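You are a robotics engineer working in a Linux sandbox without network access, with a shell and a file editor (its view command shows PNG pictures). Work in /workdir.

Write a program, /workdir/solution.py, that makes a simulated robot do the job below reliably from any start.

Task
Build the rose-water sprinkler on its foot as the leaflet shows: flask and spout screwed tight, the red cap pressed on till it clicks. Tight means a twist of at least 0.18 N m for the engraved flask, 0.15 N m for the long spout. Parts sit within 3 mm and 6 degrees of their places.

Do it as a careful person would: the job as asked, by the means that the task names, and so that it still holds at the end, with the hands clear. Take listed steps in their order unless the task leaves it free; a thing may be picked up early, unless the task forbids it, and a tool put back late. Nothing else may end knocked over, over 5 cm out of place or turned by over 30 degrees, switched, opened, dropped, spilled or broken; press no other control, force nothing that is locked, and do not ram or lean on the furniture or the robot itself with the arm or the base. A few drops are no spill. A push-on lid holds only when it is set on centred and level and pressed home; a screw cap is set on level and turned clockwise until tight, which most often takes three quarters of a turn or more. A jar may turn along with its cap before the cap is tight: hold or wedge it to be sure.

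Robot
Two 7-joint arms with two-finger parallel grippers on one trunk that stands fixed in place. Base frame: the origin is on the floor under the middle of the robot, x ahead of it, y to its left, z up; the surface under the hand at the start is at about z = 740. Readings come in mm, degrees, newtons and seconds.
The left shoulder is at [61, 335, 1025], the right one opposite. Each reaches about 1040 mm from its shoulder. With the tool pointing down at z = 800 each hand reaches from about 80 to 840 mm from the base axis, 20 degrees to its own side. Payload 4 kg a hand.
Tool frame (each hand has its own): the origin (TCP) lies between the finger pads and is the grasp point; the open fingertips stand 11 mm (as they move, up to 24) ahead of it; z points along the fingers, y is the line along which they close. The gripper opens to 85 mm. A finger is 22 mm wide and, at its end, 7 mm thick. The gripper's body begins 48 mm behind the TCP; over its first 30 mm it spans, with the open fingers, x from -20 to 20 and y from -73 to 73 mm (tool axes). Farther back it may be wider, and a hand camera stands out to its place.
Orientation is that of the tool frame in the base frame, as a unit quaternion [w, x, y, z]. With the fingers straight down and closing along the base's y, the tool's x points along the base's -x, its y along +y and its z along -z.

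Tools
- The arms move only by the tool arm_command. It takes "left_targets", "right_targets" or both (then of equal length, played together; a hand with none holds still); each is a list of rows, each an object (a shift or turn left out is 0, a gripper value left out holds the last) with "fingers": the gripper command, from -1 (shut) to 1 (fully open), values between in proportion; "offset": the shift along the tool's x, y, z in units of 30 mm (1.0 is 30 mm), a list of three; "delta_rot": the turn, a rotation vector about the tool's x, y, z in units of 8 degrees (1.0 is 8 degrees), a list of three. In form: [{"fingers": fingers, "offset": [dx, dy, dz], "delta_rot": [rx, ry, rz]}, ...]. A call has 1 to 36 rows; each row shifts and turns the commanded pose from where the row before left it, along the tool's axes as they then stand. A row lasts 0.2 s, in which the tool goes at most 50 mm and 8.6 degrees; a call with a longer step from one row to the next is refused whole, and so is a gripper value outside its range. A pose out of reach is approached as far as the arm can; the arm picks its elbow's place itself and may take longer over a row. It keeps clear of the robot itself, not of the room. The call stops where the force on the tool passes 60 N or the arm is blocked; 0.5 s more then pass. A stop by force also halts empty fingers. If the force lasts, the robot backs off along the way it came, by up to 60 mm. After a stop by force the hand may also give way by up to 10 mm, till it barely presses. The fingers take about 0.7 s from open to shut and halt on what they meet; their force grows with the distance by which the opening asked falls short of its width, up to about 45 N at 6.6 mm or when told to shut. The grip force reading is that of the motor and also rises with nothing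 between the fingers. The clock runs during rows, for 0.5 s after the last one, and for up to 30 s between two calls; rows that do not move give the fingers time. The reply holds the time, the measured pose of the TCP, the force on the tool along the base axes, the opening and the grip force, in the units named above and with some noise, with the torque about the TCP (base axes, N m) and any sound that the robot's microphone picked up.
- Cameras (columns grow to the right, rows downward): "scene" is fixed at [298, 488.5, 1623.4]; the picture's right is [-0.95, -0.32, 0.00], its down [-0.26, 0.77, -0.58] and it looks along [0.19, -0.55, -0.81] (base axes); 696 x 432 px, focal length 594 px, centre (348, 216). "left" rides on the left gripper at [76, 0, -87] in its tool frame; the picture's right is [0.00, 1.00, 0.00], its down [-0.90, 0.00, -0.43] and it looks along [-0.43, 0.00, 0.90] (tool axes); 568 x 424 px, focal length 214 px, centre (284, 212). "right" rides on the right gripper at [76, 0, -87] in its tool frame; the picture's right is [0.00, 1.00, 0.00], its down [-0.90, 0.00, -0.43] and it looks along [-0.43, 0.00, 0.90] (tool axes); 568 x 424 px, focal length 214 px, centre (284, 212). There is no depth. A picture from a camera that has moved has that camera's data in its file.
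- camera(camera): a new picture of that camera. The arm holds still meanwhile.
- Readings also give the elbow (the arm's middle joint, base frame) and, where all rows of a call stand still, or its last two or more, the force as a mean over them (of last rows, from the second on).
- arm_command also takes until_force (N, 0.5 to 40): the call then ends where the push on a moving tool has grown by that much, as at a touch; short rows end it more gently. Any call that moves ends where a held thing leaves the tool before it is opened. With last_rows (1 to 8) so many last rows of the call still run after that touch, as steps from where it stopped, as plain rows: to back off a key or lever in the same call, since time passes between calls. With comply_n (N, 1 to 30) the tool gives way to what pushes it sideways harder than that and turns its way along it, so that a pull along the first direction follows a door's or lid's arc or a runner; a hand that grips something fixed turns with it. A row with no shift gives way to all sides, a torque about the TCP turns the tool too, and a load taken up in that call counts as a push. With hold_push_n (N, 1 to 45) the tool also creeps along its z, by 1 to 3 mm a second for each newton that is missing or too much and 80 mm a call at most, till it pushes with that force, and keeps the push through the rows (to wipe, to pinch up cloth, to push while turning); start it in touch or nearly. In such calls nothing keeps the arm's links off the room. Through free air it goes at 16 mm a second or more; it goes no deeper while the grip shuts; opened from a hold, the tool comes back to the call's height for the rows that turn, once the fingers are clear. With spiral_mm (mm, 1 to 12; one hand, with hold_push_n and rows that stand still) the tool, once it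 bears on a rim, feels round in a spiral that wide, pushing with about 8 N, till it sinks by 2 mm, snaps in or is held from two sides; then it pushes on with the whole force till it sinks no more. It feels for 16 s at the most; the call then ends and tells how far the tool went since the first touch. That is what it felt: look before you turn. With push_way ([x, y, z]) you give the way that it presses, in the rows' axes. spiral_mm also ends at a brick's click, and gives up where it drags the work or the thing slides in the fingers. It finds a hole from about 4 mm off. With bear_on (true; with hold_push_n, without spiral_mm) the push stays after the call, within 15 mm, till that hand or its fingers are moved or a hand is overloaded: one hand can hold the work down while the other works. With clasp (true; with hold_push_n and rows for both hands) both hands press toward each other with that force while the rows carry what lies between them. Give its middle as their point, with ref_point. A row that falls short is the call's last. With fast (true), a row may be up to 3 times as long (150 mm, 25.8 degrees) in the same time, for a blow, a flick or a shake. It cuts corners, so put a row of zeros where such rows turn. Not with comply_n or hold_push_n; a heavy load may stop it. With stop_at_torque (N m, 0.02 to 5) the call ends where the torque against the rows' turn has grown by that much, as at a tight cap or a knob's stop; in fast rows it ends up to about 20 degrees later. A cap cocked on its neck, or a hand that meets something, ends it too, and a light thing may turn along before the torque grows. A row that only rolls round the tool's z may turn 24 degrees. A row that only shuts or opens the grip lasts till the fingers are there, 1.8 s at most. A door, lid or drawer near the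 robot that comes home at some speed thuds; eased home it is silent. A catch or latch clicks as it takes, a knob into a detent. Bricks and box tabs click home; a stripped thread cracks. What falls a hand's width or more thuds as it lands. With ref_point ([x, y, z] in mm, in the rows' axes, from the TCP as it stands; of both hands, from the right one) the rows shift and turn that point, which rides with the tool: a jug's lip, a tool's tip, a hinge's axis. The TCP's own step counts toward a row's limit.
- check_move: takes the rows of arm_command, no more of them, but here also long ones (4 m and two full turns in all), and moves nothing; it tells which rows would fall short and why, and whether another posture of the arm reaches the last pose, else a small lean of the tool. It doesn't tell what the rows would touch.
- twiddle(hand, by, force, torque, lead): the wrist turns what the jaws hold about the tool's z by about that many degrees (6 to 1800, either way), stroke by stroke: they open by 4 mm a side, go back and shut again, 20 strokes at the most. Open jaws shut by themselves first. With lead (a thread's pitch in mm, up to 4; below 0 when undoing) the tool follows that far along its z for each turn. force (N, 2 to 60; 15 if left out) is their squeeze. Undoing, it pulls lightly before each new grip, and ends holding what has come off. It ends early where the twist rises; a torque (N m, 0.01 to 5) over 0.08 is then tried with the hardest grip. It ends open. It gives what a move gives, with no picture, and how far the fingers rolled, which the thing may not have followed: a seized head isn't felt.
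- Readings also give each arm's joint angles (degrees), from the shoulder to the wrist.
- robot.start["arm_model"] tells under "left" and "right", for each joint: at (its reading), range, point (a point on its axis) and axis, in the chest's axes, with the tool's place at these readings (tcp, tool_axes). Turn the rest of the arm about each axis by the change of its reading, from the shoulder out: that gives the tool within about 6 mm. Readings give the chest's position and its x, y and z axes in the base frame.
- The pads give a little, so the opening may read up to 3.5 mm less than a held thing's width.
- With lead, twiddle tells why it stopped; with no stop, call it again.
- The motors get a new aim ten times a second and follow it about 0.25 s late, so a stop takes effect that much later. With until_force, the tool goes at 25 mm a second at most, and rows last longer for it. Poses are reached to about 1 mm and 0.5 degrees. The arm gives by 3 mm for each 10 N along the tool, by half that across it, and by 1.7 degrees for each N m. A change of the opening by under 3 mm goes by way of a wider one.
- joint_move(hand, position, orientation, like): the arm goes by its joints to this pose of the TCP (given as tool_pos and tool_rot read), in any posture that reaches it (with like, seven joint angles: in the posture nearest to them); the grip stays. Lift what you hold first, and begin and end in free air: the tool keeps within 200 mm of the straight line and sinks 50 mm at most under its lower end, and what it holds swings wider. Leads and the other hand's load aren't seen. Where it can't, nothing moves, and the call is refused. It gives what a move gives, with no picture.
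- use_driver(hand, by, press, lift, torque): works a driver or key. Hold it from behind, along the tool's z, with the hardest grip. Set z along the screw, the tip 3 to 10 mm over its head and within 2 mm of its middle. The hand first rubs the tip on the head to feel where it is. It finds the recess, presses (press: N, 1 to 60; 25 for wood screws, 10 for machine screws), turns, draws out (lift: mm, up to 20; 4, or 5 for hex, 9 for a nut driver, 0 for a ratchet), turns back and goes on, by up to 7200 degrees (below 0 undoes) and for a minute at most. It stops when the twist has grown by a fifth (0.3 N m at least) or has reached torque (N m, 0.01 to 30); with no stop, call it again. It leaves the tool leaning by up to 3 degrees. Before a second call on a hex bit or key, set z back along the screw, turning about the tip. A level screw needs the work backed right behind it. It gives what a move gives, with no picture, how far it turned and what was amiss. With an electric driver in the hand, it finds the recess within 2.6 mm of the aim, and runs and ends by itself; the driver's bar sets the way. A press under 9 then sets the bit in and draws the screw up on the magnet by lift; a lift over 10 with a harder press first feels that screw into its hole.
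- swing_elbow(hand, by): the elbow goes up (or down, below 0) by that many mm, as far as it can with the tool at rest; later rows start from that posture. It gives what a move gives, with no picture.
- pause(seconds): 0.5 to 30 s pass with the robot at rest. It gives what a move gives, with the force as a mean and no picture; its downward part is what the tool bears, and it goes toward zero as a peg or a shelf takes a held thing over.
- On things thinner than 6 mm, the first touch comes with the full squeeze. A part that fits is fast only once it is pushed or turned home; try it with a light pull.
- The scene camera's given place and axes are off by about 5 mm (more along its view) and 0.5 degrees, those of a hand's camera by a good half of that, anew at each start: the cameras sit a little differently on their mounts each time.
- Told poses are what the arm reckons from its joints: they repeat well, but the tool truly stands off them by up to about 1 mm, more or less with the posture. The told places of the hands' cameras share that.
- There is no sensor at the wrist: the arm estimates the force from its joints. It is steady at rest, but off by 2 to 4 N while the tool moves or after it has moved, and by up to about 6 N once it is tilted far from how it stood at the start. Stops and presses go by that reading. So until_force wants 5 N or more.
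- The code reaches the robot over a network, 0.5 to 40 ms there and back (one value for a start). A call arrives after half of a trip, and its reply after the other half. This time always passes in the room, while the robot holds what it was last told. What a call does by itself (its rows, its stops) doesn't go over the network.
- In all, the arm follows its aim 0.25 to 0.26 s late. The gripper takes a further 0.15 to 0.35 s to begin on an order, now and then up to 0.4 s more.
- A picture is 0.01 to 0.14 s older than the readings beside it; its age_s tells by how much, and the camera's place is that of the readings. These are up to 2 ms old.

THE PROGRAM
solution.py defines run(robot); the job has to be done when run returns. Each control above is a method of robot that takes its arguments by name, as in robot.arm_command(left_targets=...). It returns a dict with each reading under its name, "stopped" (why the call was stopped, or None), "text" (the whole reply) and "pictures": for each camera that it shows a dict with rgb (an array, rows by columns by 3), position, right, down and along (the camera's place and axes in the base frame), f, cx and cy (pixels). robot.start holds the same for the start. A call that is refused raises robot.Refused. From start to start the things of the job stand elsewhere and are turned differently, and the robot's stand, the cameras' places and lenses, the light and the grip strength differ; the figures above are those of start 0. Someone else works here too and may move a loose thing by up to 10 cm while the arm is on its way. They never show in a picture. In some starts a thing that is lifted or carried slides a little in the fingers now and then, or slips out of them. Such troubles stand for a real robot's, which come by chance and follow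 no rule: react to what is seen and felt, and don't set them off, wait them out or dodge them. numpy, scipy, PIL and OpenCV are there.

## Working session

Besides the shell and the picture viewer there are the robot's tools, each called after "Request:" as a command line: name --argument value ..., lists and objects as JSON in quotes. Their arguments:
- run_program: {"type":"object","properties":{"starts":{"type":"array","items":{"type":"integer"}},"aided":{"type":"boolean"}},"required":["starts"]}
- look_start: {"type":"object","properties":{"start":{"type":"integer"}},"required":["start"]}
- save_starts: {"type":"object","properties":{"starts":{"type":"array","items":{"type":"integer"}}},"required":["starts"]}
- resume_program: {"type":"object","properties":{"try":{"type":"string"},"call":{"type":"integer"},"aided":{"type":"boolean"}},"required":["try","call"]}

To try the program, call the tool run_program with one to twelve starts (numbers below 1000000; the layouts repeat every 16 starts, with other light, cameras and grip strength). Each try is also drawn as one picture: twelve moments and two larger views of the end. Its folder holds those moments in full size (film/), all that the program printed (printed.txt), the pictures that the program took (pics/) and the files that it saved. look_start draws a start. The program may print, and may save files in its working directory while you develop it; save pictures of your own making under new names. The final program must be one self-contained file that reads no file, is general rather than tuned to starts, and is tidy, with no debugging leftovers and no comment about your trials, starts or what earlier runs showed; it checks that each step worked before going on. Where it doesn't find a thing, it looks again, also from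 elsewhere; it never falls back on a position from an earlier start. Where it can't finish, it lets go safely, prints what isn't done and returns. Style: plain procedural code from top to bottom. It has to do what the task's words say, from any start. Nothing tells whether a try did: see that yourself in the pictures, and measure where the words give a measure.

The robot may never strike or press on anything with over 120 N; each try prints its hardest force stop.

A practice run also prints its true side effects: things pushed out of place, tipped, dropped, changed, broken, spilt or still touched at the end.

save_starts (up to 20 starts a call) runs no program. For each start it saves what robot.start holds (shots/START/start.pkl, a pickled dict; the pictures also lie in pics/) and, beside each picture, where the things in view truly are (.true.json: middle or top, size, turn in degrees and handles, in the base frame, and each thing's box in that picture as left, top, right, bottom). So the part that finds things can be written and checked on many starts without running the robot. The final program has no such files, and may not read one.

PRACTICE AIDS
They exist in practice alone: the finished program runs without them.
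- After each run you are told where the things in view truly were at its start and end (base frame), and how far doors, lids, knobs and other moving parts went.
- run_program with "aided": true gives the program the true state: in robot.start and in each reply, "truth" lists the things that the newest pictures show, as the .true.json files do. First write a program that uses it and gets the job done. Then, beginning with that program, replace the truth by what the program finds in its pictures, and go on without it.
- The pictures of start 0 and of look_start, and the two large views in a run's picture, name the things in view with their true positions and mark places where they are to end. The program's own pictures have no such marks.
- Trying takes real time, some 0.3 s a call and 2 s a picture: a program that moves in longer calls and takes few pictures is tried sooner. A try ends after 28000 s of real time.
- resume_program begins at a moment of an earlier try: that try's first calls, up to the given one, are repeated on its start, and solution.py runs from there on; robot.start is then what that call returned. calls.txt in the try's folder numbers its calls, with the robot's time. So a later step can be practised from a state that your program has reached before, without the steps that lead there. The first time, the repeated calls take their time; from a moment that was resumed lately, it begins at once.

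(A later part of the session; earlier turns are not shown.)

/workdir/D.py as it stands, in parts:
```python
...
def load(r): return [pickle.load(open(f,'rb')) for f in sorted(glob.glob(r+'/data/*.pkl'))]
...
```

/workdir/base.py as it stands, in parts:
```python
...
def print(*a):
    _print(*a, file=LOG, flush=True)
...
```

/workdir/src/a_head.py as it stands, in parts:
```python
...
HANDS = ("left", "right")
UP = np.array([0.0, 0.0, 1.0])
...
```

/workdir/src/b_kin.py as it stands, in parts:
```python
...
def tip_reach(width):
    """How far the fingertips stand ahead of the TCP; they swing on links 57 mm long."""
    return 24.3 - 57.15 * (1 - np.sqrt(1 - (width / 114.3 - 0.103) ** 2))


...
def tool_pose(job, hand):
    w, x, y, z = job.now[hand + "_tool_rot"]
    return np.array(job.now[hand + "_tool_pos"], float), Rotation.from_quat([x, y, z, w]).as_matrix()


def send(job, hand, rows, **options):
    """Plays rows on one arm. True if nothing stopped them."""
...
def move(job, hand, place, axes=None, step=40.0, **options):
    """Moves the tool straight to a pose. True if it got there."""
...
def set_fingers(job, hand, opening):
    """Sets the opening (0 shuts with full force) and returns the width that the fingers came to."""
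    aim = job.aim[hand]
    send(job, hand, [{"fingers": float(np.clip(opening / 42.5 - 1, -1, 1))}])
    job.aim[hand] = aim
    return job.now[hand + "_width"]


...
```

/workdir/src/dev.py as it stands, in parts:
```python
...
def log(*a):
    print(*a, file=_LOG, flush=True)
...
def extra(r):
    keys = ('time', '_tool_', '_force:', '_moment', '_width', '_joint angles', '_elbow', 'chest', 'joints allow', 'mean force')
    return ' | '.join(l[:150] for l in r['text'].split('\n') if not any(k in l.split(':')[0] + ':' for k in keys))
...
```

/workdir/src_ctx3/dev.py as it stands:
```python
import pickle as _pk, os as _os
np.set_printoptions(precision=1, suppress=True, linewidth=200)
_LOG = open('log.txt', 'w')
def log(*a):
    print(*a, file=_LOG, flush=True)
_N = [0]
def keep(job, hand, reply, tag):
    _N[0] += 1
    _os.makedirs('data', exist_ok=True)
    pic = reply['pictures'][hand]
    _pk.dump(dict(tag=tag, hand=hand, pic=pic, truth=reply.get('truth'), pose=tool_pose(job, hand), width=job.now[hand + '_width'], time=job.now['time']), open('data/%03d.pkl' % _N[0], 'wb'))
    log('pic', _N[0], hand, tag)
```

View /workdir/runs/013_start34/film.png

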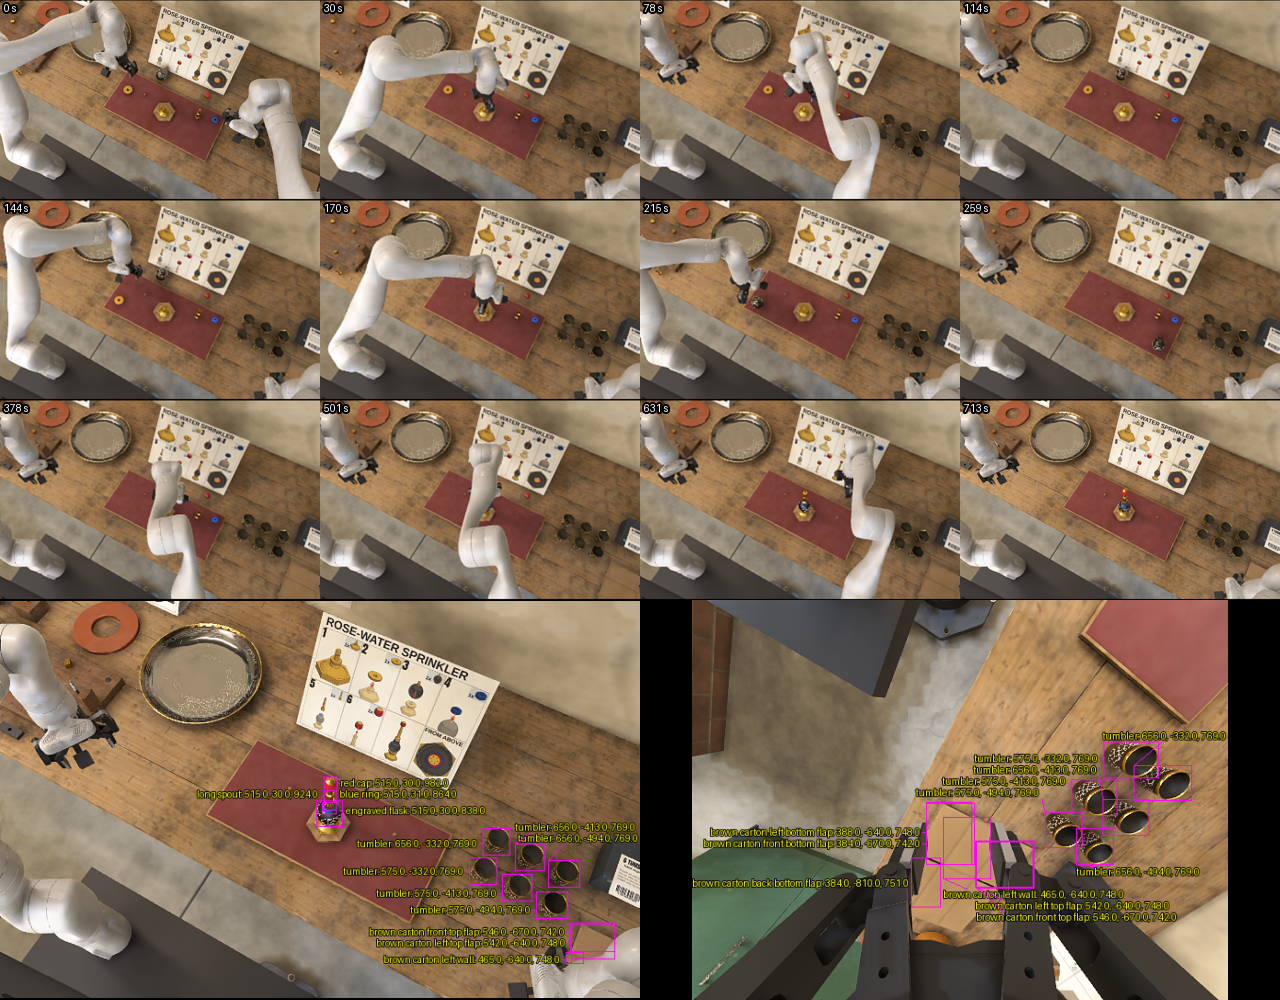

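```bash
cd /workdir && for s in 32 40 41; do echo "### $s"; grep -E "gripped|twiddle|Mz|turned|bulb|press|missed|spiral|lowered|on stack|refused|no way" runs/013_start$s/log.txt | sed 's/stopped in row.*//; s/the twist at the wrist rose to the torque asked for/TORQUE/' | cut -c1-200; done
```

```text
### 32
gripped fluted cup 44.4 42.5 pitch 0 116.5
lowered fluted cup above rest 0.3 [-0.5, -0.3, 1.3] 
on stack fluted cup miss 0.6 mid [516.1 -19.5 792. ] tilt 0 az -81 merit 0.50 TRUE [515.0, -19.0, 792.0] tilt 0
gripped engraved flask 56.4 43.3 pitch 0 156.8
lowered engraved flask above rest 0.3 [0.4, -0.8, 2.3] 
twiddle engraved flask [514.9 -19.4 839.4] fingers rolled: 870.0 | strokes: 6 ('TRUE', [515.0, -20.0, 839.0], 'yaw', 92.0, 'tilt', 0, 'flask yaw', 92.0)
twiddle engraved flask [515.  -19.6 840.2] fingers rolled: 219.0 | strokes: 4 | stopped: TORQUE ('TRUE', [515.0, -20.0, 838.0], 'yaw', -141.0, 'tilt', 0, 'flask yaw', -141.0)
on stack engraved flask miss 0.9 mid [515.1 -18.6 838.4] tilt 0 az 168 merit 0.50 TRUE [515.0, -20.0, 838.0] tilt 0
gripped blue ring 29.6 42.4 pitch 0 288.3
lowered blue ring above rest -0.4 [0.2, -0.4, 2.1] 
on stack blue ring miss 0.9 mid [515.2 -19.  864. ] tilt 0 az 179 merit 0.46 TRUE [515.0, -20.0, 864.0] tilt 0
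gripped long spout 14.8 43.1 pitch 0 334.5
lowered long spout above rest -0.2 [0.0, -1.5, 0.8] 
twiddle long spout [514.6 -19.6 944.2] fingers rolled: 940.0 | strokes: 6 ('TRUE', [515.0, -20.0, 924.0], 'yaw', 65.0, 'tilt', 0, 'flask yaw', -144.0)
twiddle long spout [514.6 -19.2 943.8] fingers rolled: 144.0 | strokes: 3 | stopped: TORQUE ('TRUE', [515.0, -20.0, 924.0], 'yaw', -84.0, 'tilt', 0, 'flask yaw', -143.0)
   Mz -0.07 -0.08 -0.08 -0.10 -0.09 -0.09 mean -0.085 [-0.6, 0.4, 0.3]
bulb 25.6 43.2
   Mz -0.12 -0.12 -0.11 -0.08 -0.08 -0.05 mean -0.093 [-0.6, 0.6, 0.5]
   Mz 0.13 0.11 0.17 0.18 0.18 0.19 mean 0.160 [-1.2, 3.1, 0.5]
   turned ('TRUE', [515.0, -20.0, 924.0], 'yaw', -88.0, 'tilt', 0, 'flask yaw', -144.0) 
   Mz 0.21 0.14 0.11 0.05 0.02 0.00 mean 0.088 [-1.5, -0.2, -0.3]
   turned ('TRUE', [515.0, -20.0, 924.0], 'yaw', -92.0, 'tilt', 0, 'flask yaw', -144.0) 
   Mz 0.12 0.07 0.03 0.05 0.07 0.03 mean 0.062 [-1.8, 2.6, 0.2]
   turned ('TRUE', [516.0, -20.0, 924.0], 'yaw', -97.0, 'tilt', 0, 'flask yaw', -144.0) 
   Mz -0.10 -0.14 -0.12 -0.14 -0.17 -0.21 mean -0.147 [-2.2, 0.2, 0.2]
   turned ('TRUE', [515.0, -20.0, 924.0], 'yaw', -97.0, 'tilt', 0, 'flask yaw', -144.0) 
   Mz 0.16 0.08 0.07 -0.02 -0.05 -0.09 mean 0.025 [-3.4, 1.7, 0.2]
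   turned ('TRUE', [516.0, -21.0, 924.0], 'yaw', -97.0, 'tilt', 0, 'flask yaw', -144.0) 
   Mz -0.29 -0.23 -0.20 -0.19 -0.18 -0.22 mean -0.218 [-1.9, -0.3, 0.1]
on stack long spout miss 0.1 mid [515.5 -19.8 924. ] tilt 0 az -121 merit 0.51 TRUE [515.0, -20.0, 924.0] tilt 0
gripped red cap 24.8 42.9 pitch 0 535.5
lowered red cap above rest -0.3 [-0.5, -0.5, 0.3] 
press 13 [514.8 -18.6 996.4] [-1.8, 0.5, 12.4] heard: snap
on stack red cap miss 1.4 mid [514.9 -18.9 982. ] tilt 0 az 143 merit 0.63 TRUE [515.0, -20.0, 982.0] tilt 0
### 40
gripped fluted cup 44.5 32.2 pitch 0 131.9
lowered fluted cup above rest 0.0 [0.1, 0.1, 1.8] 
on stack fluted cup miss 0.7 mid [464.9 -71.4 792.1] tilt 0 az -88 merit 0.45 TRUE [465.0, -70.0, 792.0] tilt 0
gripped engraved flask 57.4 33.4 pitch 32 172.5
gripped engraved flask 57.8 33.5 pitch 52 209.6
gripped engraved flask 55.5 32.8 pitch 0 257.2
lowered engraved flask above rest -0.2 [1.3, -0.4, 0.8] 
twiddle engraved flask [464.9 -70.3 839.7] fingers rolled: 950.0 | strokes: 6 ('TRUE', [465.0, -70.0, 839.0], 'yaw', 137.0, 'tilt', 0, 'flask yaw', 137.0)
twiddle engraved flask [464.9 -69.6 840.8] fingers rolled: 143.0 | strokes: 3 | stopped: TORQUE ('TRUE', [465.0, -70.0, 838.0], 'yaw', -16.0, 'tilt', 0, 'flask yaw', -16.0)
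on stack engraved flask miss 0.8 mid [465.2 -70.1 838.4] tilt 0 az 126 merit 0.52 TRUE [465.0, -70.0, 838.0] tilt 0
gripped blue ring 30.0 32.4 pitch 23 379.3
gripped blue ring 29.6 32.9 pitch 0 409.4
lowered blue ring above rest 23.5 [0.8, -0.6, 0.7] 
spiral blue ring above rest 2.7 [1.9, -0.2, 0.9] the right tool went since the first touch: [-1.8, 2.3, -21.1] | 
lowered blue ring above rest 2.8 [-0.6, 0.3, 2.0] 
spiral blue ring above rest 3.2 [-3.4, -4.2, 9.4] the right tool went since the first touch: [2.4, 4.8, 0.4]
lowered blue ring above rest 2.2 [-0.8, 0.3, 1.6] 
on stack blue ring miss 0.8 mid [465.4 -70.  863.9] tilt 0 az 137 merit 0.61 TRUE [465.0, -70.0, 864.0] tilt 0
gripped long spout 14.4 32.7 pitch 0 473.8
lowered long spout above rest -0.0 [1.1, -1.1, 1.7] 
twiddle long spout [465.5 -70.7 945.3] fingers rolled: 890.0 | strokes: 6 ('TRUE', [465.0, -70.0, 925.0], 'yaw', 115.0, 'tilt', 0, 'flask yaw', -18.0)
twiddle long spout [465.8 -71.4 945.3] fingers rolled: 191.0 | strokes: 4 | stopped: TORQUE ('TRUE', [465.0, -70.0, 924.0], 'yaw', -85.0, 'tilt', 0, 'flask yaw', -17.0)
   Mz 0.33 0.31 0.34 0.31 0.33 0.31 mean 0.322 [-0.1, 2.9, -0.1]
bulb 25.5 33.2
   Mz 0.37 0.39 0.37 0.38 0.37 0.38 mean 0.377 [0.2, 2.9, 0.0]
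   Mz 0.48 0.48 0.45 0.44 0.43 0.43 mean 0.452 [0.9, 3.9, -0.2]
   turned ('TRUE', [465.0, -70.0, 924.0], 'yaw', -93.0, 'tilt', 0, 'flask yaw', -19.0) 
   Mz 0.43 0.39 0.38 0.39 0.38 0.40 mean 0.395 [-0.6, 3.9, -0.2]
   turned ('TRUE', [465.0, -70.0, 924.0], 'yaw', -95.0, 'tilt', 0, 'flask yaw', -19.0) 
   Mz 0.42 0.36 0.36 0.36 0.35 0.36 mean 0.368 [0.7, 5.0, 0.0]
   turned ('TRUE', [465.0, -70.0, 924.0], 'yaw', -95.0, 'tilt', 0, 'flask yaw', -19.0) 
   Mz 0.42 0.40 0.39 0.36 0.33 0.31 mean 0.368 [-0.7, 5.1, 0.4]
   turned ('TRUE', [465.0, -70.0, 924.0], 'yaw', -95.0, 'tilt', 0, 'flask yaw', -19.0) 
   Mz 0.51 0.44 0.43 0.43 0.44 0.45 mean 0.450 [1.0, 2.8, -0.4]
   turned ('TRUE', [465.0, -70.0, 924.0], 'yaw', -95.0, 'tilt', 0, 'flask yaw', -19.0) 
   Mz 0.32 0.32 0.32 0.29 0.28 0.31 mean 0.307 [1.4, 3.1, 0.1]
on stack long spout miss 0.2 mid [464.9 -69.6 924. ] tilt 0 az 0 merit 0.52 TRUE [465.0, -70.0, 924.0] tilt 0
gripped red cap 24.3 33.2 pitch 0 695.6
lowered red cap above rest 8.8 [0.6, 0.8, 0.7] 
spiral red cap above rest 9.0 [-3.4, -1.4, 7.6] the left tool went since the first touch: [2.9, 4.3, 0.2]
lowered red cap above rest 8.7 [-1.0, 0.1, 0.5] 
spiral red cap above rest 8.5 [0.3, -1.0, 7.2] the left tool went since the first touch: [-5.0, 1.8, -0.2]
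lowered red cap above rest 7.8 [-1.6, 2.3, 0.2] 
spiral red cap above rest 2.2 [-1.1, 0.7, 1.8] the left tool went since the first touch: [0.1, 1.9, -5.2] | 
press 13 [465.9 -72.1 998.2] [-1.9, 2.2, 13.3] heard: snap
on stack red cap miss 1.3 mid [464.5 -71.4 982. ] tilt 0 az 3 merit 0.62 TRUE [465.0, -70.0, 982.0] tilt 0
### 41
gripped fluted cup 44.8 24.5 pitch 0 133.8
lowered fluted cup above rest -0.2 [1.3, 1.1, 1.3] 
on stack fluted cup miss 1.0 mid [516.4  30.3 792. ] tilt 0 az 149 merit 0.45 TRUE [516.0, 30.0, 792.0] tilt 0
gripped engraved flask 57.1 24.7 pitch 0 165.8
lowered engraved flask above rest -0.0 [1.1, -1.2, 0.2] 
twiddle engraved flask [515.3  28.9 839.7] fingers rolled: 770.0 | strokes: 5 ('TRUE', [515.0, 30.0, 840.0], 'yaw', -20.0, 'tilt', 0, 'flask yaw', -20.0)
twiddle engraved flask [514.7  29.5 839.7] fingers rolled: 322.0 | strokes: 4 | stopped: TORQUE ('TRUE', [515.0, 30.0, 838.0], 'yaw', 9.0, 'tilt', 0, 'flask yaw', 9.0)
on stack engraved flask miss 0.7 mid [515.5  29.8 838.4] tilt 0 az 142 merit 0.54 TRUE [515.0, 30.0, 838.0] tilt 0
gripped blue ring 30.0 24.7 pitch 0 303.1
lowered blue ring above rest -0.7 [-1.1, 0.1, 0.2] 
on stack blue ring miss 0.6 mid [515.4  30.  864. ] tilt 0 az 141 merit 0.44 TRUE [515.0, 31.0, 864.0] tilt 0
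gripped long spout 14.3 24.7 pitch 0 334.8
lowered long spout above rest 0.8 [-1.0, 0.1, 1.4] 
twiddle long spout [514.7  29.8 945.9] fingers rolled: 930.0 | strokes: 6 ('TRUE', [515.0, 30.0, 925.0], 'yaw', 76.0, 'tilt', 0, 'flask yaw', 7.0)
twiddle long spout [514.8  30.1 945.8] fingers rolled: 154.0 | strokes: 3 | stopped: TORQUE ('TRUE', [515.0, 30.0, 924.0], 'yaw', -85.0, 'tilt', 0, 'flask yaw', 6.0)
   Mz -0.01 0.01 -0.01 0.01 -0.01 0.02 mean 0.002 [-0.8, -0.1, -0.3]
bulb 26.0 24.8
   Mz -0.04 -0.01 0.00 -0.04 -0.04 -0.04 mean -0.028 [-0.8, 0.3, -0.4]
   Mz -0.11 -0.11 -0.12 -0.11 -0.11 -0.12 mean -0.113 [1.1, -0.4, 0.3]
   turned ('TRUE', [514.0, 30.0, 924.0], 'yaw', -86.0, 'tilt', 0, 'flask yaw', 6.0) 
   Mz -0.06 -0.10 -0.12 -0.11 -0.11 -0.12 mean -0.103 [-0.8, 0.0, -0.4]
   turned ('TRUE', [515.0, 30.0, 924.0], 'yaw', -91.0, 'tilt', 0, 'flask yaw', 6.0) 
   Mz 0.09 0.08 0.08 0.06 0.05 0.04 mean 0.067 [0.9, 2.2, -0.1]
   turned ('TRUE', [515.0, 29.0, 924.0], 'yaw', -93.0, 'tilt', 0, 'flask yaw', 6.0) 
   Mz -0.16 -0.13 -0.14 -0.14 -0.16 -0.16 mean -0.148 [0.2, 0.8, 0.1]
   turned ('TRUE', [514.0, 30.0, 924.0], 'yaw', -93.0, 'tilt', 0, 'flask yaw', 6.0) 
   Mz 0.07 0.03 0.02 0.04 0.03 0.03 mean 0.037 [2.6, -0.9, -1.0]
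   turned ('TRUE', [515.0, 30.0, 924.0], 'yaw', -94.0, 'tilt', 0, 'flask yaw', 6.0) 
   Mz -0.07 -0.08 -0.06 -0.05 -0.09 -0.11 mean -0.077 [0.6, -0.8, -0.5]
on stack long spout miss 1.0 mid [515.3  29.4 924. ] tilt 0 az 156 merit 0.53 TRUE [515.0, 30.0, 924.0] tilt 0
gripped red cap 24.9 24.6 pitch 10 541.7
lowered red cap above rest 5.6 [-1.7, -1.6, -0.4] 
spiral red cap above rest -0.9 [-0.6, -0.8, 0.4] the right tool went since the first touch: [-0.5, -0.4, -6.2] | heard: snap | 
on stack red cap miss 1.7 mid [514.7  29.5 982. ] tilt 0 az 120 merit 0.63 TRUE [515.0, 30.0, 982.0] tilt 0
```

```bash
cd /workdir && python3 - <<'E'
import pickle,glob
for s in (32,34,40,41):
    out={'long spout':[], 'engraved flask':[]}
    for f in sorted(glob.glob(f'runs/013_start{s}/data/*.pkl')):
        d=pickle.load(open(f,'rb'))
        for t in d['truth'] or []:
            if t['name'] in out and t['tilt']<20:
                e=(t['centre'][2],t['yaw'])
                if not out[t['name']] or out[t['name']][-1]!=e: out[t['name']].append(e)
    print(s,out)
E
grep -n twiddle runs/013_start34/calls.txt runs/013_start32/calls.txt; head -3 runs/013_start34/calls.txt
```

```text
32 {'long spout': [(806.0, -90.0), (960.0, -75.0), (924.0, -97.0)], 'engraved flask': [(792.0, -103.0), (793.0, -103.0), (873.0, -118.0), (838.0, -141.0), (838.0, -144.0)]}
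34 {'long spout': [(806.0, -90.0), (959.0, -75.0), (924.0, -94.0)], 'engraved flask': [(832.0, 55.0), (792.0, 55.0), (873.0, 70.0), (838.0, 50.0), (838.0, 47.0)]}
40 {'long spout': [(806.0, -90.0), (960.0, -75.0), (924.0, -95.0), (924.0, -94.0)], 'engraved flask': [(834.0, 7.0), (792.0, 7.0), (793.0, 7.0), (875.0, 7.0), (838.0, -16.0), (838.0, -17.0), (838.0, -19.0), (838.0, -18.0)]}
41 {'long spout': [(806.0, -90.0), (959.0, -75.0), (924.0, -93.0)], 'engraved flask': [(792.0, 29.0), (793.0, 29.0), (874.0, 29.0), (838.0, 9.0), (838.0, 6.0)]}
runs/013_start34/calls.txt:117:117 351.3 s twiddle
runs/013_start34/calls.txt:119:119 377.7 s twiddle
runs/013_start34/calls.txt:163:163 501.4 s twiddle
runs/013_start34/calls.txt:165:165 539.4 s twiddle
runs/013_start32/calls.txt:65:65 227.9 s twiddle
runs/013_start32/calls.txt:67:67 265.3 s twiddle
runs/013_start32/calls.txt:114:114 405.6 s twiddle
runs/013_start32/calls.txt:116:116 431.2 s twiddle
1 3.5 s joint_move
2 4.8 s joint_move
3 4.8 s camera
```

```bash
cd /workdir && cat > ex8.py <<'E'
def run(robot):
    job = SimpleNamespace(robot=robot, now=robot.start, aim=dict.fromkeys(HANDS), clicked=False)
    h = 'right'
    def yaw():
        T = {t['name']: t for t in robot.camera(camera=h)['truth']}
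        return T['long spout']['yaw'], T['engraved flask']['yaw']
    log(list(robot.start.keys()), yaw())
    for tq in (0.13, 0.15, 0.17, 0.19, 0.21, 0.25, 0.3):
        job.now = robot.twiddle(hand=h, by=60, force=20, torque=tq, lead=1.5)
        log(tq, extra(job.now), yaw(), job.now['time'])
E
cat src/a_head.py src/b_kin.py src/dev.py ex8.py > solution.py
```

```text
(no output)
```

Request:
resume_program --try "013_start34" --call 165 --aided true

```text
start 34: the program ran to its end; ended at 629 s after 15 calls; force stops 0; side effects: none; picture: runs/014_start34/film.png
truly, at the start (base frame, mm): fluted cup middle [530.0, 239.0, 758.0], turned -122.0 degrees; blue ring middle [594.0, -198.0, 758.0], turned -14.0 degrees; engraved flask middle [693.0, 134.0, 769.0], turned 95.0 degrees; long spout middle [565.0, -120.0, 806.0], turned -90.0 degrees; red cap middle [691.0, -115.0, 752.0], turned 73.0 degrees; tumbler middle [575.0, -332.0, 769.0], turned -90.0 degrees; tumbler middle [575.0, -413.0, 769.0], turned -90.0 degrees; tumbler middle [656.0, -332.0, 769.0], turned -90.0 degrees; tumbler middle [656.0, -413.0, 769.0], turned -90.0 degrees; tumbler middle [575.0, -494.0, 769.0], turned -90.0 degrees; sprinkler foot middle [515.0, 30.0, 779.0], turned -90.0 degrees; red work board middle [515.0, 30.0, 751.0], turned -90.0 degrees; tumbler middle [656.0, -494.0, 769.0], turned -90.0 degrees; sprinkler leaflet middle [827.0, 30.0, 873.0], turned -88.0 degrees; shipping label middle [693.0, -620.0, 815.0], turned -90.0 degrees; brown carton left top flap middle [542.0, -640.0, 748.0], turned to 0.0 degrees (shut 90.0, open 0.0)
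truly, at the end (base frame, mm): fluted cup middle [515.0, 30.0, 792.0], turned -136.0 degrees; blue ring middle [514.0, 31.0, 864.0], turned -3.0 degrees; engraved flask middle [515.0, 30.0, 838.0], turned 47.0 degrees; long spout middle [515.0, 30.0, 924.0], turned -88.0 degrees; red cap middle [691.0, -115.0, 752.0], turned 73.0 degrees; sprinkler foot middle [515.0, 30.0, 779.0], turned -92.0 degrees; red work board middle [515.0, 30.0, 751.0], turned -90.0 degrees; sprinkler leaflet middle [827.0, 30.0, 873.0], turned -88.0 degrees; tumbler middle [575.0, -332.0, 769.0], turned -90.0 degrees; tumbler middle [656.0, -332.0, 769.0], turned -90.0 degrees
truly, parts that move: brown carton left top flap turns from 90 (shut) to 0 (open) degrees: 0 at the start, 0 to 0 on the way, 0 at the end; brown carton left bottom flap turns from 90 (shut) to 0 (open) degrees: 0 at the start, 0 to 0 on the way, 0 at the end; brown carton front bottom flap turns from 90 (shut) to 0 (open) degrees: 0 at the start, 0 to 0 on the way, 0 at the end; brown carton left wall turns from 90 (shut) to 0 (open) degrees: 2 at the start, 2 to 2 on the way, 2 at the end; brown carton front top flap turns from 90 (shut) to 0 (open) degrees: 0 at the start, 0 to 0 on the way, 0 at the end
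```

```bash
cd /workdir && cat $(ls -d runs/* | tail -1)/log.txt
```

```text
['stopped', 'text', 'time', 'left_tool_pos', 'left_tool_rot', 'left_force', 'left_mean force', 'left_moment', 'left_width', 'left_finger_force', 'left_joint angles', 'left_elbow', 'right_tool_pos', 'right_tool_rot', 'right_force', 'right_mean force', 'right_moment', 'right_width', 'right_finger_force', 'right_joint angles', 'right_elbow', 'chest position', 'chest axes', 'fingers rolled', 'strokes', 'truth', 'pictures', 'arm_model'] (-84.0, 47.0)
0.13 fingers rolled: 2.0 | strokes: 2 | stopped: the twist at the wrist rose to the torque asked for (-85.0, 47.0) 551.2
0.15 fingers rolled: 17.0 | strokes: 2 | stopped: the twist at the wrist rose to the torque asked for (-84.0, 48.0) 564.1
0.17 fingers rolled: 60.0 | strokes: 1 (-86.0, 47.0) 572.2
0.19 fingers rolled: 60.0 | strokes: 2 (-87.0, 47.0) 585.8
0.21 fingers rolled: 60.0 | strokes: 2 (-88.0, 47.0) 600.2
0.25 fingers rolled: 60.0 | strokes: 2 (-88.0, 47.0) 614.6
0.3 fingers rolled: 60.0 | strokes: 2 (-88.0, 47.0) 629.3
```

```bash
cd /workdir && sed -n 165,182p runs/013_start34/calls.txt; cat > ex8.py <<'E'
def run(robot):
    job = SimpleNamespace(robot=robot, now=robot.start, aim=dict.fromkeys(HANDS), clicked=False)
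    h = 'right'
    def yaw():
        T = {t['name']: t for t in robot.camera(camera=h)['truth']}
        return T['long spout']['yaw'], T['engraved flask']['yaw']
    p0, R0 = tool_pose(job, h)
    job.aim[h] = (p0, R0)
    log(yaw(), p0, job.now[h + '_width'])
    for tq, step in ((0.12, 2), (0.16, 2), (0.2, 2), (0.2, 4), (0.24, 2), (0.28, 2), (0.35, 2)):
        set_fingers(job, h, 0)
        rows = [{'delta_rot': list(-UP @ R0 * step / 8)}] * (36 // step)
        send(job, h, rows, stop_at_torque=tq, ref_point=[0, 0, tip_reach(25) - 7])
        p, R = tool_pose(job, h)
        log(tq, step, 'turned %.1f' % np.degrees(Rotation.from_matrix(R @ R0.T).as_rotvec()[2]), yaw(), job.now[h + '_force'], job.now[h + '_moment'], extra(job.now))
        set_fingers(job, h, 40)
        move(job, h, p0, R0)
E
cat src/a_head.py src/b_kin.py src/dev.py ex8.py > solution.py
```

```text
165 539.4 s twiddle
166 539.4 s camera
167 540.8 s arm_command
168 542.3 s arm_command
169 543.2 s arm_command
170 545.3 s joint_move
171 546.0 s arm_command
172 551.5 s arm_command
173 552.5 s pause
174 553.5 s pause
175 554.5 s pause
176 555.5 s pause
177 556.6 s pause
178 557.6 s pause
179 559.2 s arm_command
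180 560.2 s pause
181 561.2 s pause
182 562.2 s pause
```

Request:
resume_program --try "013_start34" --call 172 --aided true

```text
start 34: the program ran to its end; ended at 588 s after 36 calls; force stops 0; side effects: none; picture: runs/015_start34/film.png
truly, at the start (base frame, mm): fluted cup middle [530.0, 239.0, 758.0], turned -122.0 degrees; blue ring middle [594.0, -198.0, 758.0], turned -14.0 degrees; engraved flask middle [693.0, 134.0, 769.0], turned 95.0 degrees; long spout middle [565.0, -120.0, 806.0], turned -90.0 degrees; red cap middle [691.0, -115.0, 752.0], turned 73.0 degrees; tumbler middle [575.0, -332.0, 769.0], turned -90.0 degrees; tumbler middle [575.0, -413.0, 769.0], turned -90.0 degrees; tumbler middle [656.0, -332.0, 769.0], turned -90.0 degrees; tumbler middle [656.0, -413.0, 769.0], turned -90.0 degrees; tumbler middle [575.0, -494.0, 769.0], turned -90.0 degrees; sprinkler foot middle [515.0, 30.0, 779.0], turned -90.0 degrees; red work board middle [515.0, 30.0, 751.0], turned -90.0 degrees; tumbler middle [656.0, -494.0, 769.0], turned -90.0 degrees; sprinkler leaflet middle [827.0, 30.0, 873.0], turned -88.0 degrees; shipping label middle [693.0, -620.0, 815.0], turned -90.0 degrees; brown carton left top flap middle [542.0, -640.0, 748.0], turned to 0.0 degrees (shut 90.0, open 0.0)
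truly, at the end (base frame, mm): fluted cup middle [515.0, 30.0, 792.0], turned -136.0 degrees; blue ring middle [515.0, 31.0, 864.0], turned -3.0 degrees; engraved flask middle [515.0, 30.0, 838.0], turned 47.0 degrees; long spout middle [515.0, 30.0, 924.0], turned -92.0 degrees; red cap middle [691.0, -115.0, 752.0], turned 73.0 degrees; sprinkler foot middle [515.0, 30.0, 779.0], turned -92.0 degrees; red work board middle [515.0, 30.0, 751.0], turned -90.0 degrees; sprinkler leaflet middle [827.0, 30.0, 873.0], turned -88.0 degrees
truly, parts that move: brown carton left top flap turns from 90 (shut) to 0 (open) degrees: 0 at the start, 0 to 0 on the way, 0 at the end
```

```bash
cd /workdir && cat $(ls -d runs/* | tail -1)/log.txt | grep -v "^   stopped"
```

```text
(-84.0, 47.0) [524.5  24.3 898.6] 45.6
0.12 2 turned -6.2 (-85.0, 48.0) [-1.9, -0.7, 3.7] [-0.25, -0.46, -0.06] stopped in row 5 (right hand): the torque grew by the amount asked; the commanded pose is now the measured one
0.16 2 turned -1.6 (-85.0, 48.0) [-0.5, -3.0, 3.5] [-0.15, -0.24, -0.02] stopped in row 3 (right hand): the torque grew by the amount asked; the commanded pose is now the measured one
0.2 2 turned -6.2 (-85.0, 48.0) [-0.6, -2.0, 2.9] [-0.21, -0.23, -0.03] stopped in row 4 (right hand): the torque grew by the amount asked; the commanded pose is now the measured one
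0.2 4 turned -8.2 (-85.0, 48.0) [-0.2, -1.7, 3.8] [-0.31, -0.34, 0.02] stopped in row 3 (right hand): the torque grew by the amount asked; the commanded pose is now the measured one
0.24 2 turned -8.5 (-86.0, 48.0) [-0.5, -2.5, 3.1] [-0.11, -0.36, 0.02] stopped in row 6 (right hand): the torque grew by the amount asked; the commanded pose is now the measured one
0.28 2 turned -16.1 (-91.0, 47.0) [0.0, -1.5, 5.1] [-0.44, -0.26, 0.11] stopped in row 9 (right hand): the torque grew by the amount asked; the commanded pose is now the measured one
0.35 2 turned -15.8 (-92.0, 47.0) [0.2, -0.8, 3.9] [-0.32, -0.14, 0.09] stopped in row 9 (right hand): the torque grew by the amount asked; the commanded pose is now the measured one
```

```bash
cd /workdir && sed -n '/===== blue ring/,/===== long/p;/===== red cap/,$p' runs/013_start40/log.txt | grep -v -E "^pic|peak|fits|   stopped" | sed 's/stopped in row.*//' | cut -c1-230;  sed -n '/===== red cap/,$p' runs/013_start41/log.txt | grep -v -E "^pic|peak|fits|   stopped" | sed 's/stopped in row.*//' | cut -c1-230
```

```text
===== blue ring 359.2
travel right [ 347.1 -275.2  863.9] [ 347.1 -275.2  863.9] want [  10.8   15.4   -0.   129.6   -0.    35.1 -130.8] got [12.2, 15.3, 1.9, 129.4, -0.8, 35.4, -129.8] 362.9 None
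travel right [ 309.6 -296.8  863.9] [ 309.6 -296.8  863.9] want [-35.5  16.4 -52.  136.1  22.4  35.7 -33.9] got [-32.1, 17.2, -47.2, 134.8, 21.7, 35.5, -31.8] 368.6 None
close blue ring 2 mid [ 335.4 -297.5  753.2] tilt 38 az 180 merit 0.74 TRUE [335.0, -298.0, 752.0] tilt 37
plan blue ring right stage 0 grips 54 [15.9 14.8 16.9 18.1 17.4 15.1 17.  16.7]
travel right [ 331.6 -291.5  813.9] [ 331.6 -291.5  813.9] want [  6.6  33.  -27.6 126.2  40.6  49.8 -44. ] got [7.4, 33.6, -26.2, 125.4, 40.3, 49.4, -43.2] 375.4 None
gripped blue ring 30.0 32.4 pitch 23 379.3
hold blue ring want [10.9  0.  26. ] [-42.6   0.  -38.3] seen [ 9.6 -0.3 26.3] [-42.6   0.  -38.3] 0.35 true ('mid', array([ 6.9,  0.2, 22.9]), 'tilt', 38) w 30.0
travel right [ 400.  -229.7  817.6] [ 400.  -229.7  817.6] want [-25.   50.6 -19.6 102.9 -23.8  62.7 -34.5] got [-25.3, 51.4, -20.1, 102.2, -23.0, 62.7, -35.0] 384.6 None
hold blue ring want [10.9  0.  26. ] [-42.6   0.  -38.3] seen [ 8.9 -1.1 29.5] [-42.1   0.5 -38.9] 0.32 true ('mid', array([ 5.8, -0.5, 22.6]), 'tilt', 0) w 30.0
put down blue ring namespace(place=array([ 392.9, -215.7,  751.5]), axis=array([ 0., -0.,  1.])) 
travel right [ 368.8 -209.3  868.5] [ 368.8 -209.3  868.5] want [ -8.2  22.4 -38.1 122.6  20.8  41.3 -58.7] got [-8.3, 23.8, -38.3, 121.5, 22.2, 41.8, -59.6] 394.8 None
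travel right [ 399.4 -239.9  868.5] [ 399.4 -239.9  868.5] want [-12.2  24.1 -35.6 119.3  20.5  42.6  68.6] got [-12.8, 25.4, -36.3, 118.3, 21.8, 42.9, 67.7] 402.1 None
close blue ring 2 mid [ 393.1 -218.2  758. ] tilt 0 az 0 merit 0.90 TRUE [393.0, -219.0, 758.0] tilt 0
plan blue ring right stage 0 grips 29 [3.9 5.4 5.5 5.6 6.6 7.  7.1 7.2]
travel right [ 393.1 -218.2  807.6] [ 393.1 -218.2  807.6] want [ -2.5  31.5 -28.7 123.   28.3  31.9  73. ] got [-3.0, 32.6, -29.3, 122.0, 29.6, 32.5, 71.8] 405.7 None
gripped blue ring 29.6 32.9 pitch 0 409.4
hold blue ring want [ 0.   0.  25.1] [  0.    0.  -57.3] seen [-0.6  0.1 25.1] [ -0.    0.  -57.3] 0.74 true ('mid', array([-0.9,  0.2, 18.6]), 'tilt', 1) w 29.6
travel right [464.6 -69.5 918.1] [464.6 -69.5 918.1] want [ 15.8  32.2 -26.6  90.8  15.9  60.8  73.1] got [15.8, 33.1, -26.6, 89.9, 16.2, 60.9, 73.0] 413.6 None
   board [-0.1 -0.3  0.   0.  -0. ] 78.0
hold blue ring want [ 0.   0.  25.1] [  0.    0.  -57.3] seen [ 2.9  0.2 25.2] [ -0.5  -0.1 -57.3] 0.48 true ('mid', array([-0.9, -0.3, 21.6]), 'tilt', 1) w 29.6
lowered blue ring above rest 23.5 [0.8, -0.6, 0.7] 
spiral blue ring above rest 2.7 [1.9, -0.2, 0.9] the right tool went since the first touch: [-1.8, 2.3, -21.1] | 
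travel right [465.7 -72.3 918.2] [465.7 -72.3 918.2] want [ 15.8  32.2 -26.6  90.7  16.4  61.1  72.8] got [16.0, 32.9, -26.5, 90.1, 17.0, 61.0, 72.5] 423.0 None
   board [ 0.   0.2  0.  -0.  -0. ] 74.0
hold blue ring want [ 2.9  0.2 25.2] [ -0.5  -0.1 -57.3] seen [ 2.3  0.3 25.3] [ -0.9   0.1 -57.3] 0.50 true ('mid', array([-0.2,  0.1, 22.1]), 'tilt', 0) w 29.6
lowered blue ring above rest 2.8 [-0.6, 0.3, 2.0] 
spiral blue ring above rest 3.2 [-3.4, -4.2, 9.4] the right tool went since the first touch: [2.4, 4.8, 0.4]
travel right [465.2 -71.5 937. ] [465.2 -71.5 918.3] want [ 15.7  30.9 -27.2  89.1  16.2  63.9  72.8] got [15.6, 31.8, -27.3, 88.2, 16.6, 64.1, 73.1] 445.9 None
   board [ 0.4 -0.4  0.  -0.   0. ] 71.0
hold blue ring want [ 2.3  0.3 25.3] [ -0.9   0.1 -57.3] seen [ 2.   0.2 25.3] [ -1.3  -0.  -57.3] 0.56 true ('mid', array([-0.6, -0.2, 21. ]), 'tilt', 0) w 29.6
lowered blue ring above rest 2.2 [-0.8, 0.3, 1.6] 
travel right [475.  -87.4 915. ] [475.  -87.4 915. ] want [ 13.3  32.4 -26.5  91.1  16.   60.3  75.7] got [12.9, 33.5, -27.3, 90.1, 16.8, 60.7, 75.4] 454.6 None
   board [-0.2  0.6  0.  -0.  -0. ] 82.0
on stack blue ring miss 0.8 mid [465.4 -70.  863.9] tilt 0 az 137 merit 0.61 TRUE [465.0, -70.0, 864.0] tilt 0
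===== long spout 454.6
===== red cap 656.0
travel right [ 330. -470. 1020.] [ 330. -470. 1020.] want [-27.4   1.6   0.  110.1  -0.   68.3 147.4] got [-31.8, 1.9, -4.4, 109.8, 0.3, 68.5, 147.1] 667.3 None
travel left [431.2  21.7 874. ] [431.2  21.7 874. ] want [ 23.8  35.7 -24.9  93.9  17.6  54.4  65. ] got [24.6, 36.2, -23.9, 93.2, 17.4, 54.1, 65.4] 673.3 None
travel left [393.7   0.1 923.9] [393.7   0.1 874. ] want [ 26.5  30.6 -27.7  92.6  15.7  60.7 -58.7] got [26.1, 31.5, -28.4, 92.0, 16.5, 60.7, -59.0] 681.3 None
close red cap 2 mid [418.8  -0.2 764. ] tilt 0 az 0 merit 0.44 TRUE [419.0, 1.0, 764.0] tilt 0
plan red cap left stage 0 grips 45 [6.6 7.1 7.3 7.7 8.3 8.4 8.8 8.8]
travel left [418.8  -0.2 944.9] [418.8  -0.2 819.9] want [  25.7   31.2  -26.8   86.8   14.9   65.5 -145.4] got [26.8, 31.7, -25.1, 86.0, 14.3, 65.5, -144.4] 690.9 None
gripped red cap 24.3 33.2 pitch 0 695.6
hold red cap want [ 0.   0.  26.9] [  0.    0.  -57.3] seen [-0.8 -0.9 26.9] [ -0.1  -0.  -57.3] 0.52 true ('mid', array([ 0.7, -0.7, 14.3]), 'tilt', 0) w 24.3
travel left [ 464.6  -70.6 1031.9] [ 464.6  -70.6 1031.9] want [  35.1   38.5  -21.3   56.    13.1   87.6 -142.8] got [35.4, 39.1, -20.8, 55.4, 12.9, 87.5, -142.6] 700.1 None
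   board [-0.3 -2.1  0.  -0.   0. ] 90.0
hold red cap want [ 0.   0.  26.9] [  0.    0.  -57.3] seen [ 1.  -1.1 26.8] [  0.    0.  -57.3] 0.67 true ('mid', array([ 1.1, -0.4, 17.2]), 'tilt', 1) w 24.3
lowered red cap above rest 8.8 [0.6, 0.8, 0.7] 
spiral red cap above rest 9.0 [-3.4, -1.4, 7.6] the left tool went since the first touch: [2.9, 4.3, 0.2]
travel left [ 465.4  -73.8 1031.8] [ 465.4  -73.8 1031.8] want [  35.6   38.9  -21.1   55.1   13.2   87.9 -142.9] got [35.7, 39.4, -20.3, 54.6, 12.5, 87.8, -142.3] 721.7 None
   board [ 0.2 -0.4  0.   0.  -0. ] 88.0
hold red cap want [ 1.  -1.1 26.8] [  0.    0.  -57.3] seen [ 0.9 -0.8 26.7] [ -0.3   0.2 -57.3] 0.72 true ('mid', array([ 0.5, -0.6, 17.1]), 'tilt', 1) w 24.3
lowered red cap above rest 8.7 [-1.0, 0.1, 0.5] 
spiral red cap above rest 8.5 [0.3, -1.0, 7.2] the left tool went since the first touch: [-5.0, 1.8, -0.2]
travel left [ 465.3  -73.9 1031.7] [ 465.3  -73.9 1031.7] want [  35.3   38.6  -21.3   55.7   13.1   87.3 -142.8] got [35.5, 39.1, -20.8, 55.4, 13.0, 87.0, -142.7] 743.1 None
   board [-0.2  0.   0.   0.   0. ] 88.0
hold red cap want [ 0.9 -0.8 26.7] [ -0.3   0.2 -57.3] seen [ 0.4 -0.9 26.6] [ -1.    0.1 -57.3] 0.66 true ('mid', array([ 0.9, -0.2, 16.3]), 'tilt', 6) w 24.3
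lowered red cap above rest 7.8 [-1.6, 2.3, 0.2] 
spiral red cap above rest 2.2 [-1.1, 0.7, 1.8] the left tool went since the first touch: [0.1, 1.9, -5.2] | 
press 13 [465.9 -72.1 998.2] [-1.9, 2.2, 13.3] heard: snap
travel left [ 464.3  -93.1 1039. ] [ 464.3  -93.1 1039. ] want [  38.2   41.   -20.2   49.6   13.1   91.1 -143.4] got [38.7, 41.4, -18.8, 49.2, 12.2, 90.9, -142.9] 756.5 None
   board [-0.3  0.5  0.  -0.  -0. ] 112.0
on stack red cap miss 1.3 mid [464.5 -71.4 982. ] tilt 0 az 3 merit 0.62 TRUE [465.0, -70.0, 982.0] tilt 0
travel left [ 330.  470. 1020.] [ 330.  470. 1020.] want [-27.4   1.6   0.  110.   -0.   68.3 147.4] got [-27.8, 1.7, -0.1, 109.9, 0.0, 68.5, 147.7] 772.0 None
===== red cap 508.2
travel right [467.1 -55.6 999. ] [467.1 -55.6 874. ] want [ 16.9  28.8 -27.7  80.1  13.5  74.3 -30.3] got [17.2, 29.4, -26.9, 79.5, 13.2, 74.1, -29.6] 511.5 None
travel right [508.9 -66.8 923.5] [508.9 -66.8 874. ] want [ 16.3  36.2 -24.   81.8  15.3  65.3  92.4] got [15.8, 37.1, -24.9, 81.0, 16.1, 65.5, 92.0] 520.7 None
close red cap 2 mid [489.8 -49.4 764. ] tilt 0 az 0 merit 0.58 TRUE [490.0, -49.0, 764.0] tilt 0
plan red cap right stage 0 grips 45 [ 8.1  8.2  9.1  9.5  9.6  9.7 10.3 10.4]
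travel right [489.8 -52.2 944.7] [489.8 -52.2 819.7] want [  10.4   31.1  -27.    88.     6.2   58.2 -126.4] got [10.8, 31.9, -26.3, 87.2, 6.1, 58.2, -126.0] 536.8 None
gripped red cap 24.9 24.6 pitch 10 541.7
hold red cap want [ 1.9  0.  26.8] [-10.    0.  -56.4] seen [ 2.  -0.  26.8] [ -9.9   0.  -56.4] 0.56 true ('mid', array([-0.5, -0.2, 15.2]), 'tilt', 0) w 24.9
travel right [ 514.2   27.3 1031.7] [ 514.2   27.3 1031.7] want [  22.2   35.   -23.    63.3    5.8   77.2 -131.9] got [22.5, 35.8, -22.5, 62.5, 5.5, 77.3, -131.2] 546.1 None
   board [-0.2  0.7 -0.  -0.   0. ] 61.0
hold red cap want [ 1.9  0.  26.8] [-10.    0.  -56.4] seen [ 2.4 -0.  26.5] [-10.3  -0.3 -56.4] 0.58 true ('mid', array([-0.9,  0.3, 15.4]), 'tilt', 0) w 24.9
lowered red cap above rest 5.6 [-1.7, -1.6, -0.4] 
spiral red cap above rest -0.9 [-0.6, -0.8, 0.4] the right tool went since the first touch: [-0.5, -0.4, -6.2] | heard: snap | 
travel right [ 508.9   50.1 1039. ] [ 508.9   50.1 1039. ] want [  32.3   41.5  -20.    48.8   13.1   91.5 -122.3] got [32.3, 41.9, -20.1, 48.5, 13.4, 91.2, -122.5] 556.8 None
   board [-0.1  0.2 -0.  -0.   0. ] 115.0
on stack red cap miss 1.7 mid [514.7  29.5 982. ] tilt 0 az 120 merit 0.63 TRUE [515.0, 30.0, 982.0] tilt 0
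travel right [ 330. -470. 1020.] [ 330. -470. 1020.] want [-27.4   1.6  -0.  110.   -0.   68.4 147.4] got [-29.6, 1.7, -1.9, 109.8, 0.1, 68.5, 147.3] 571.1 None
```

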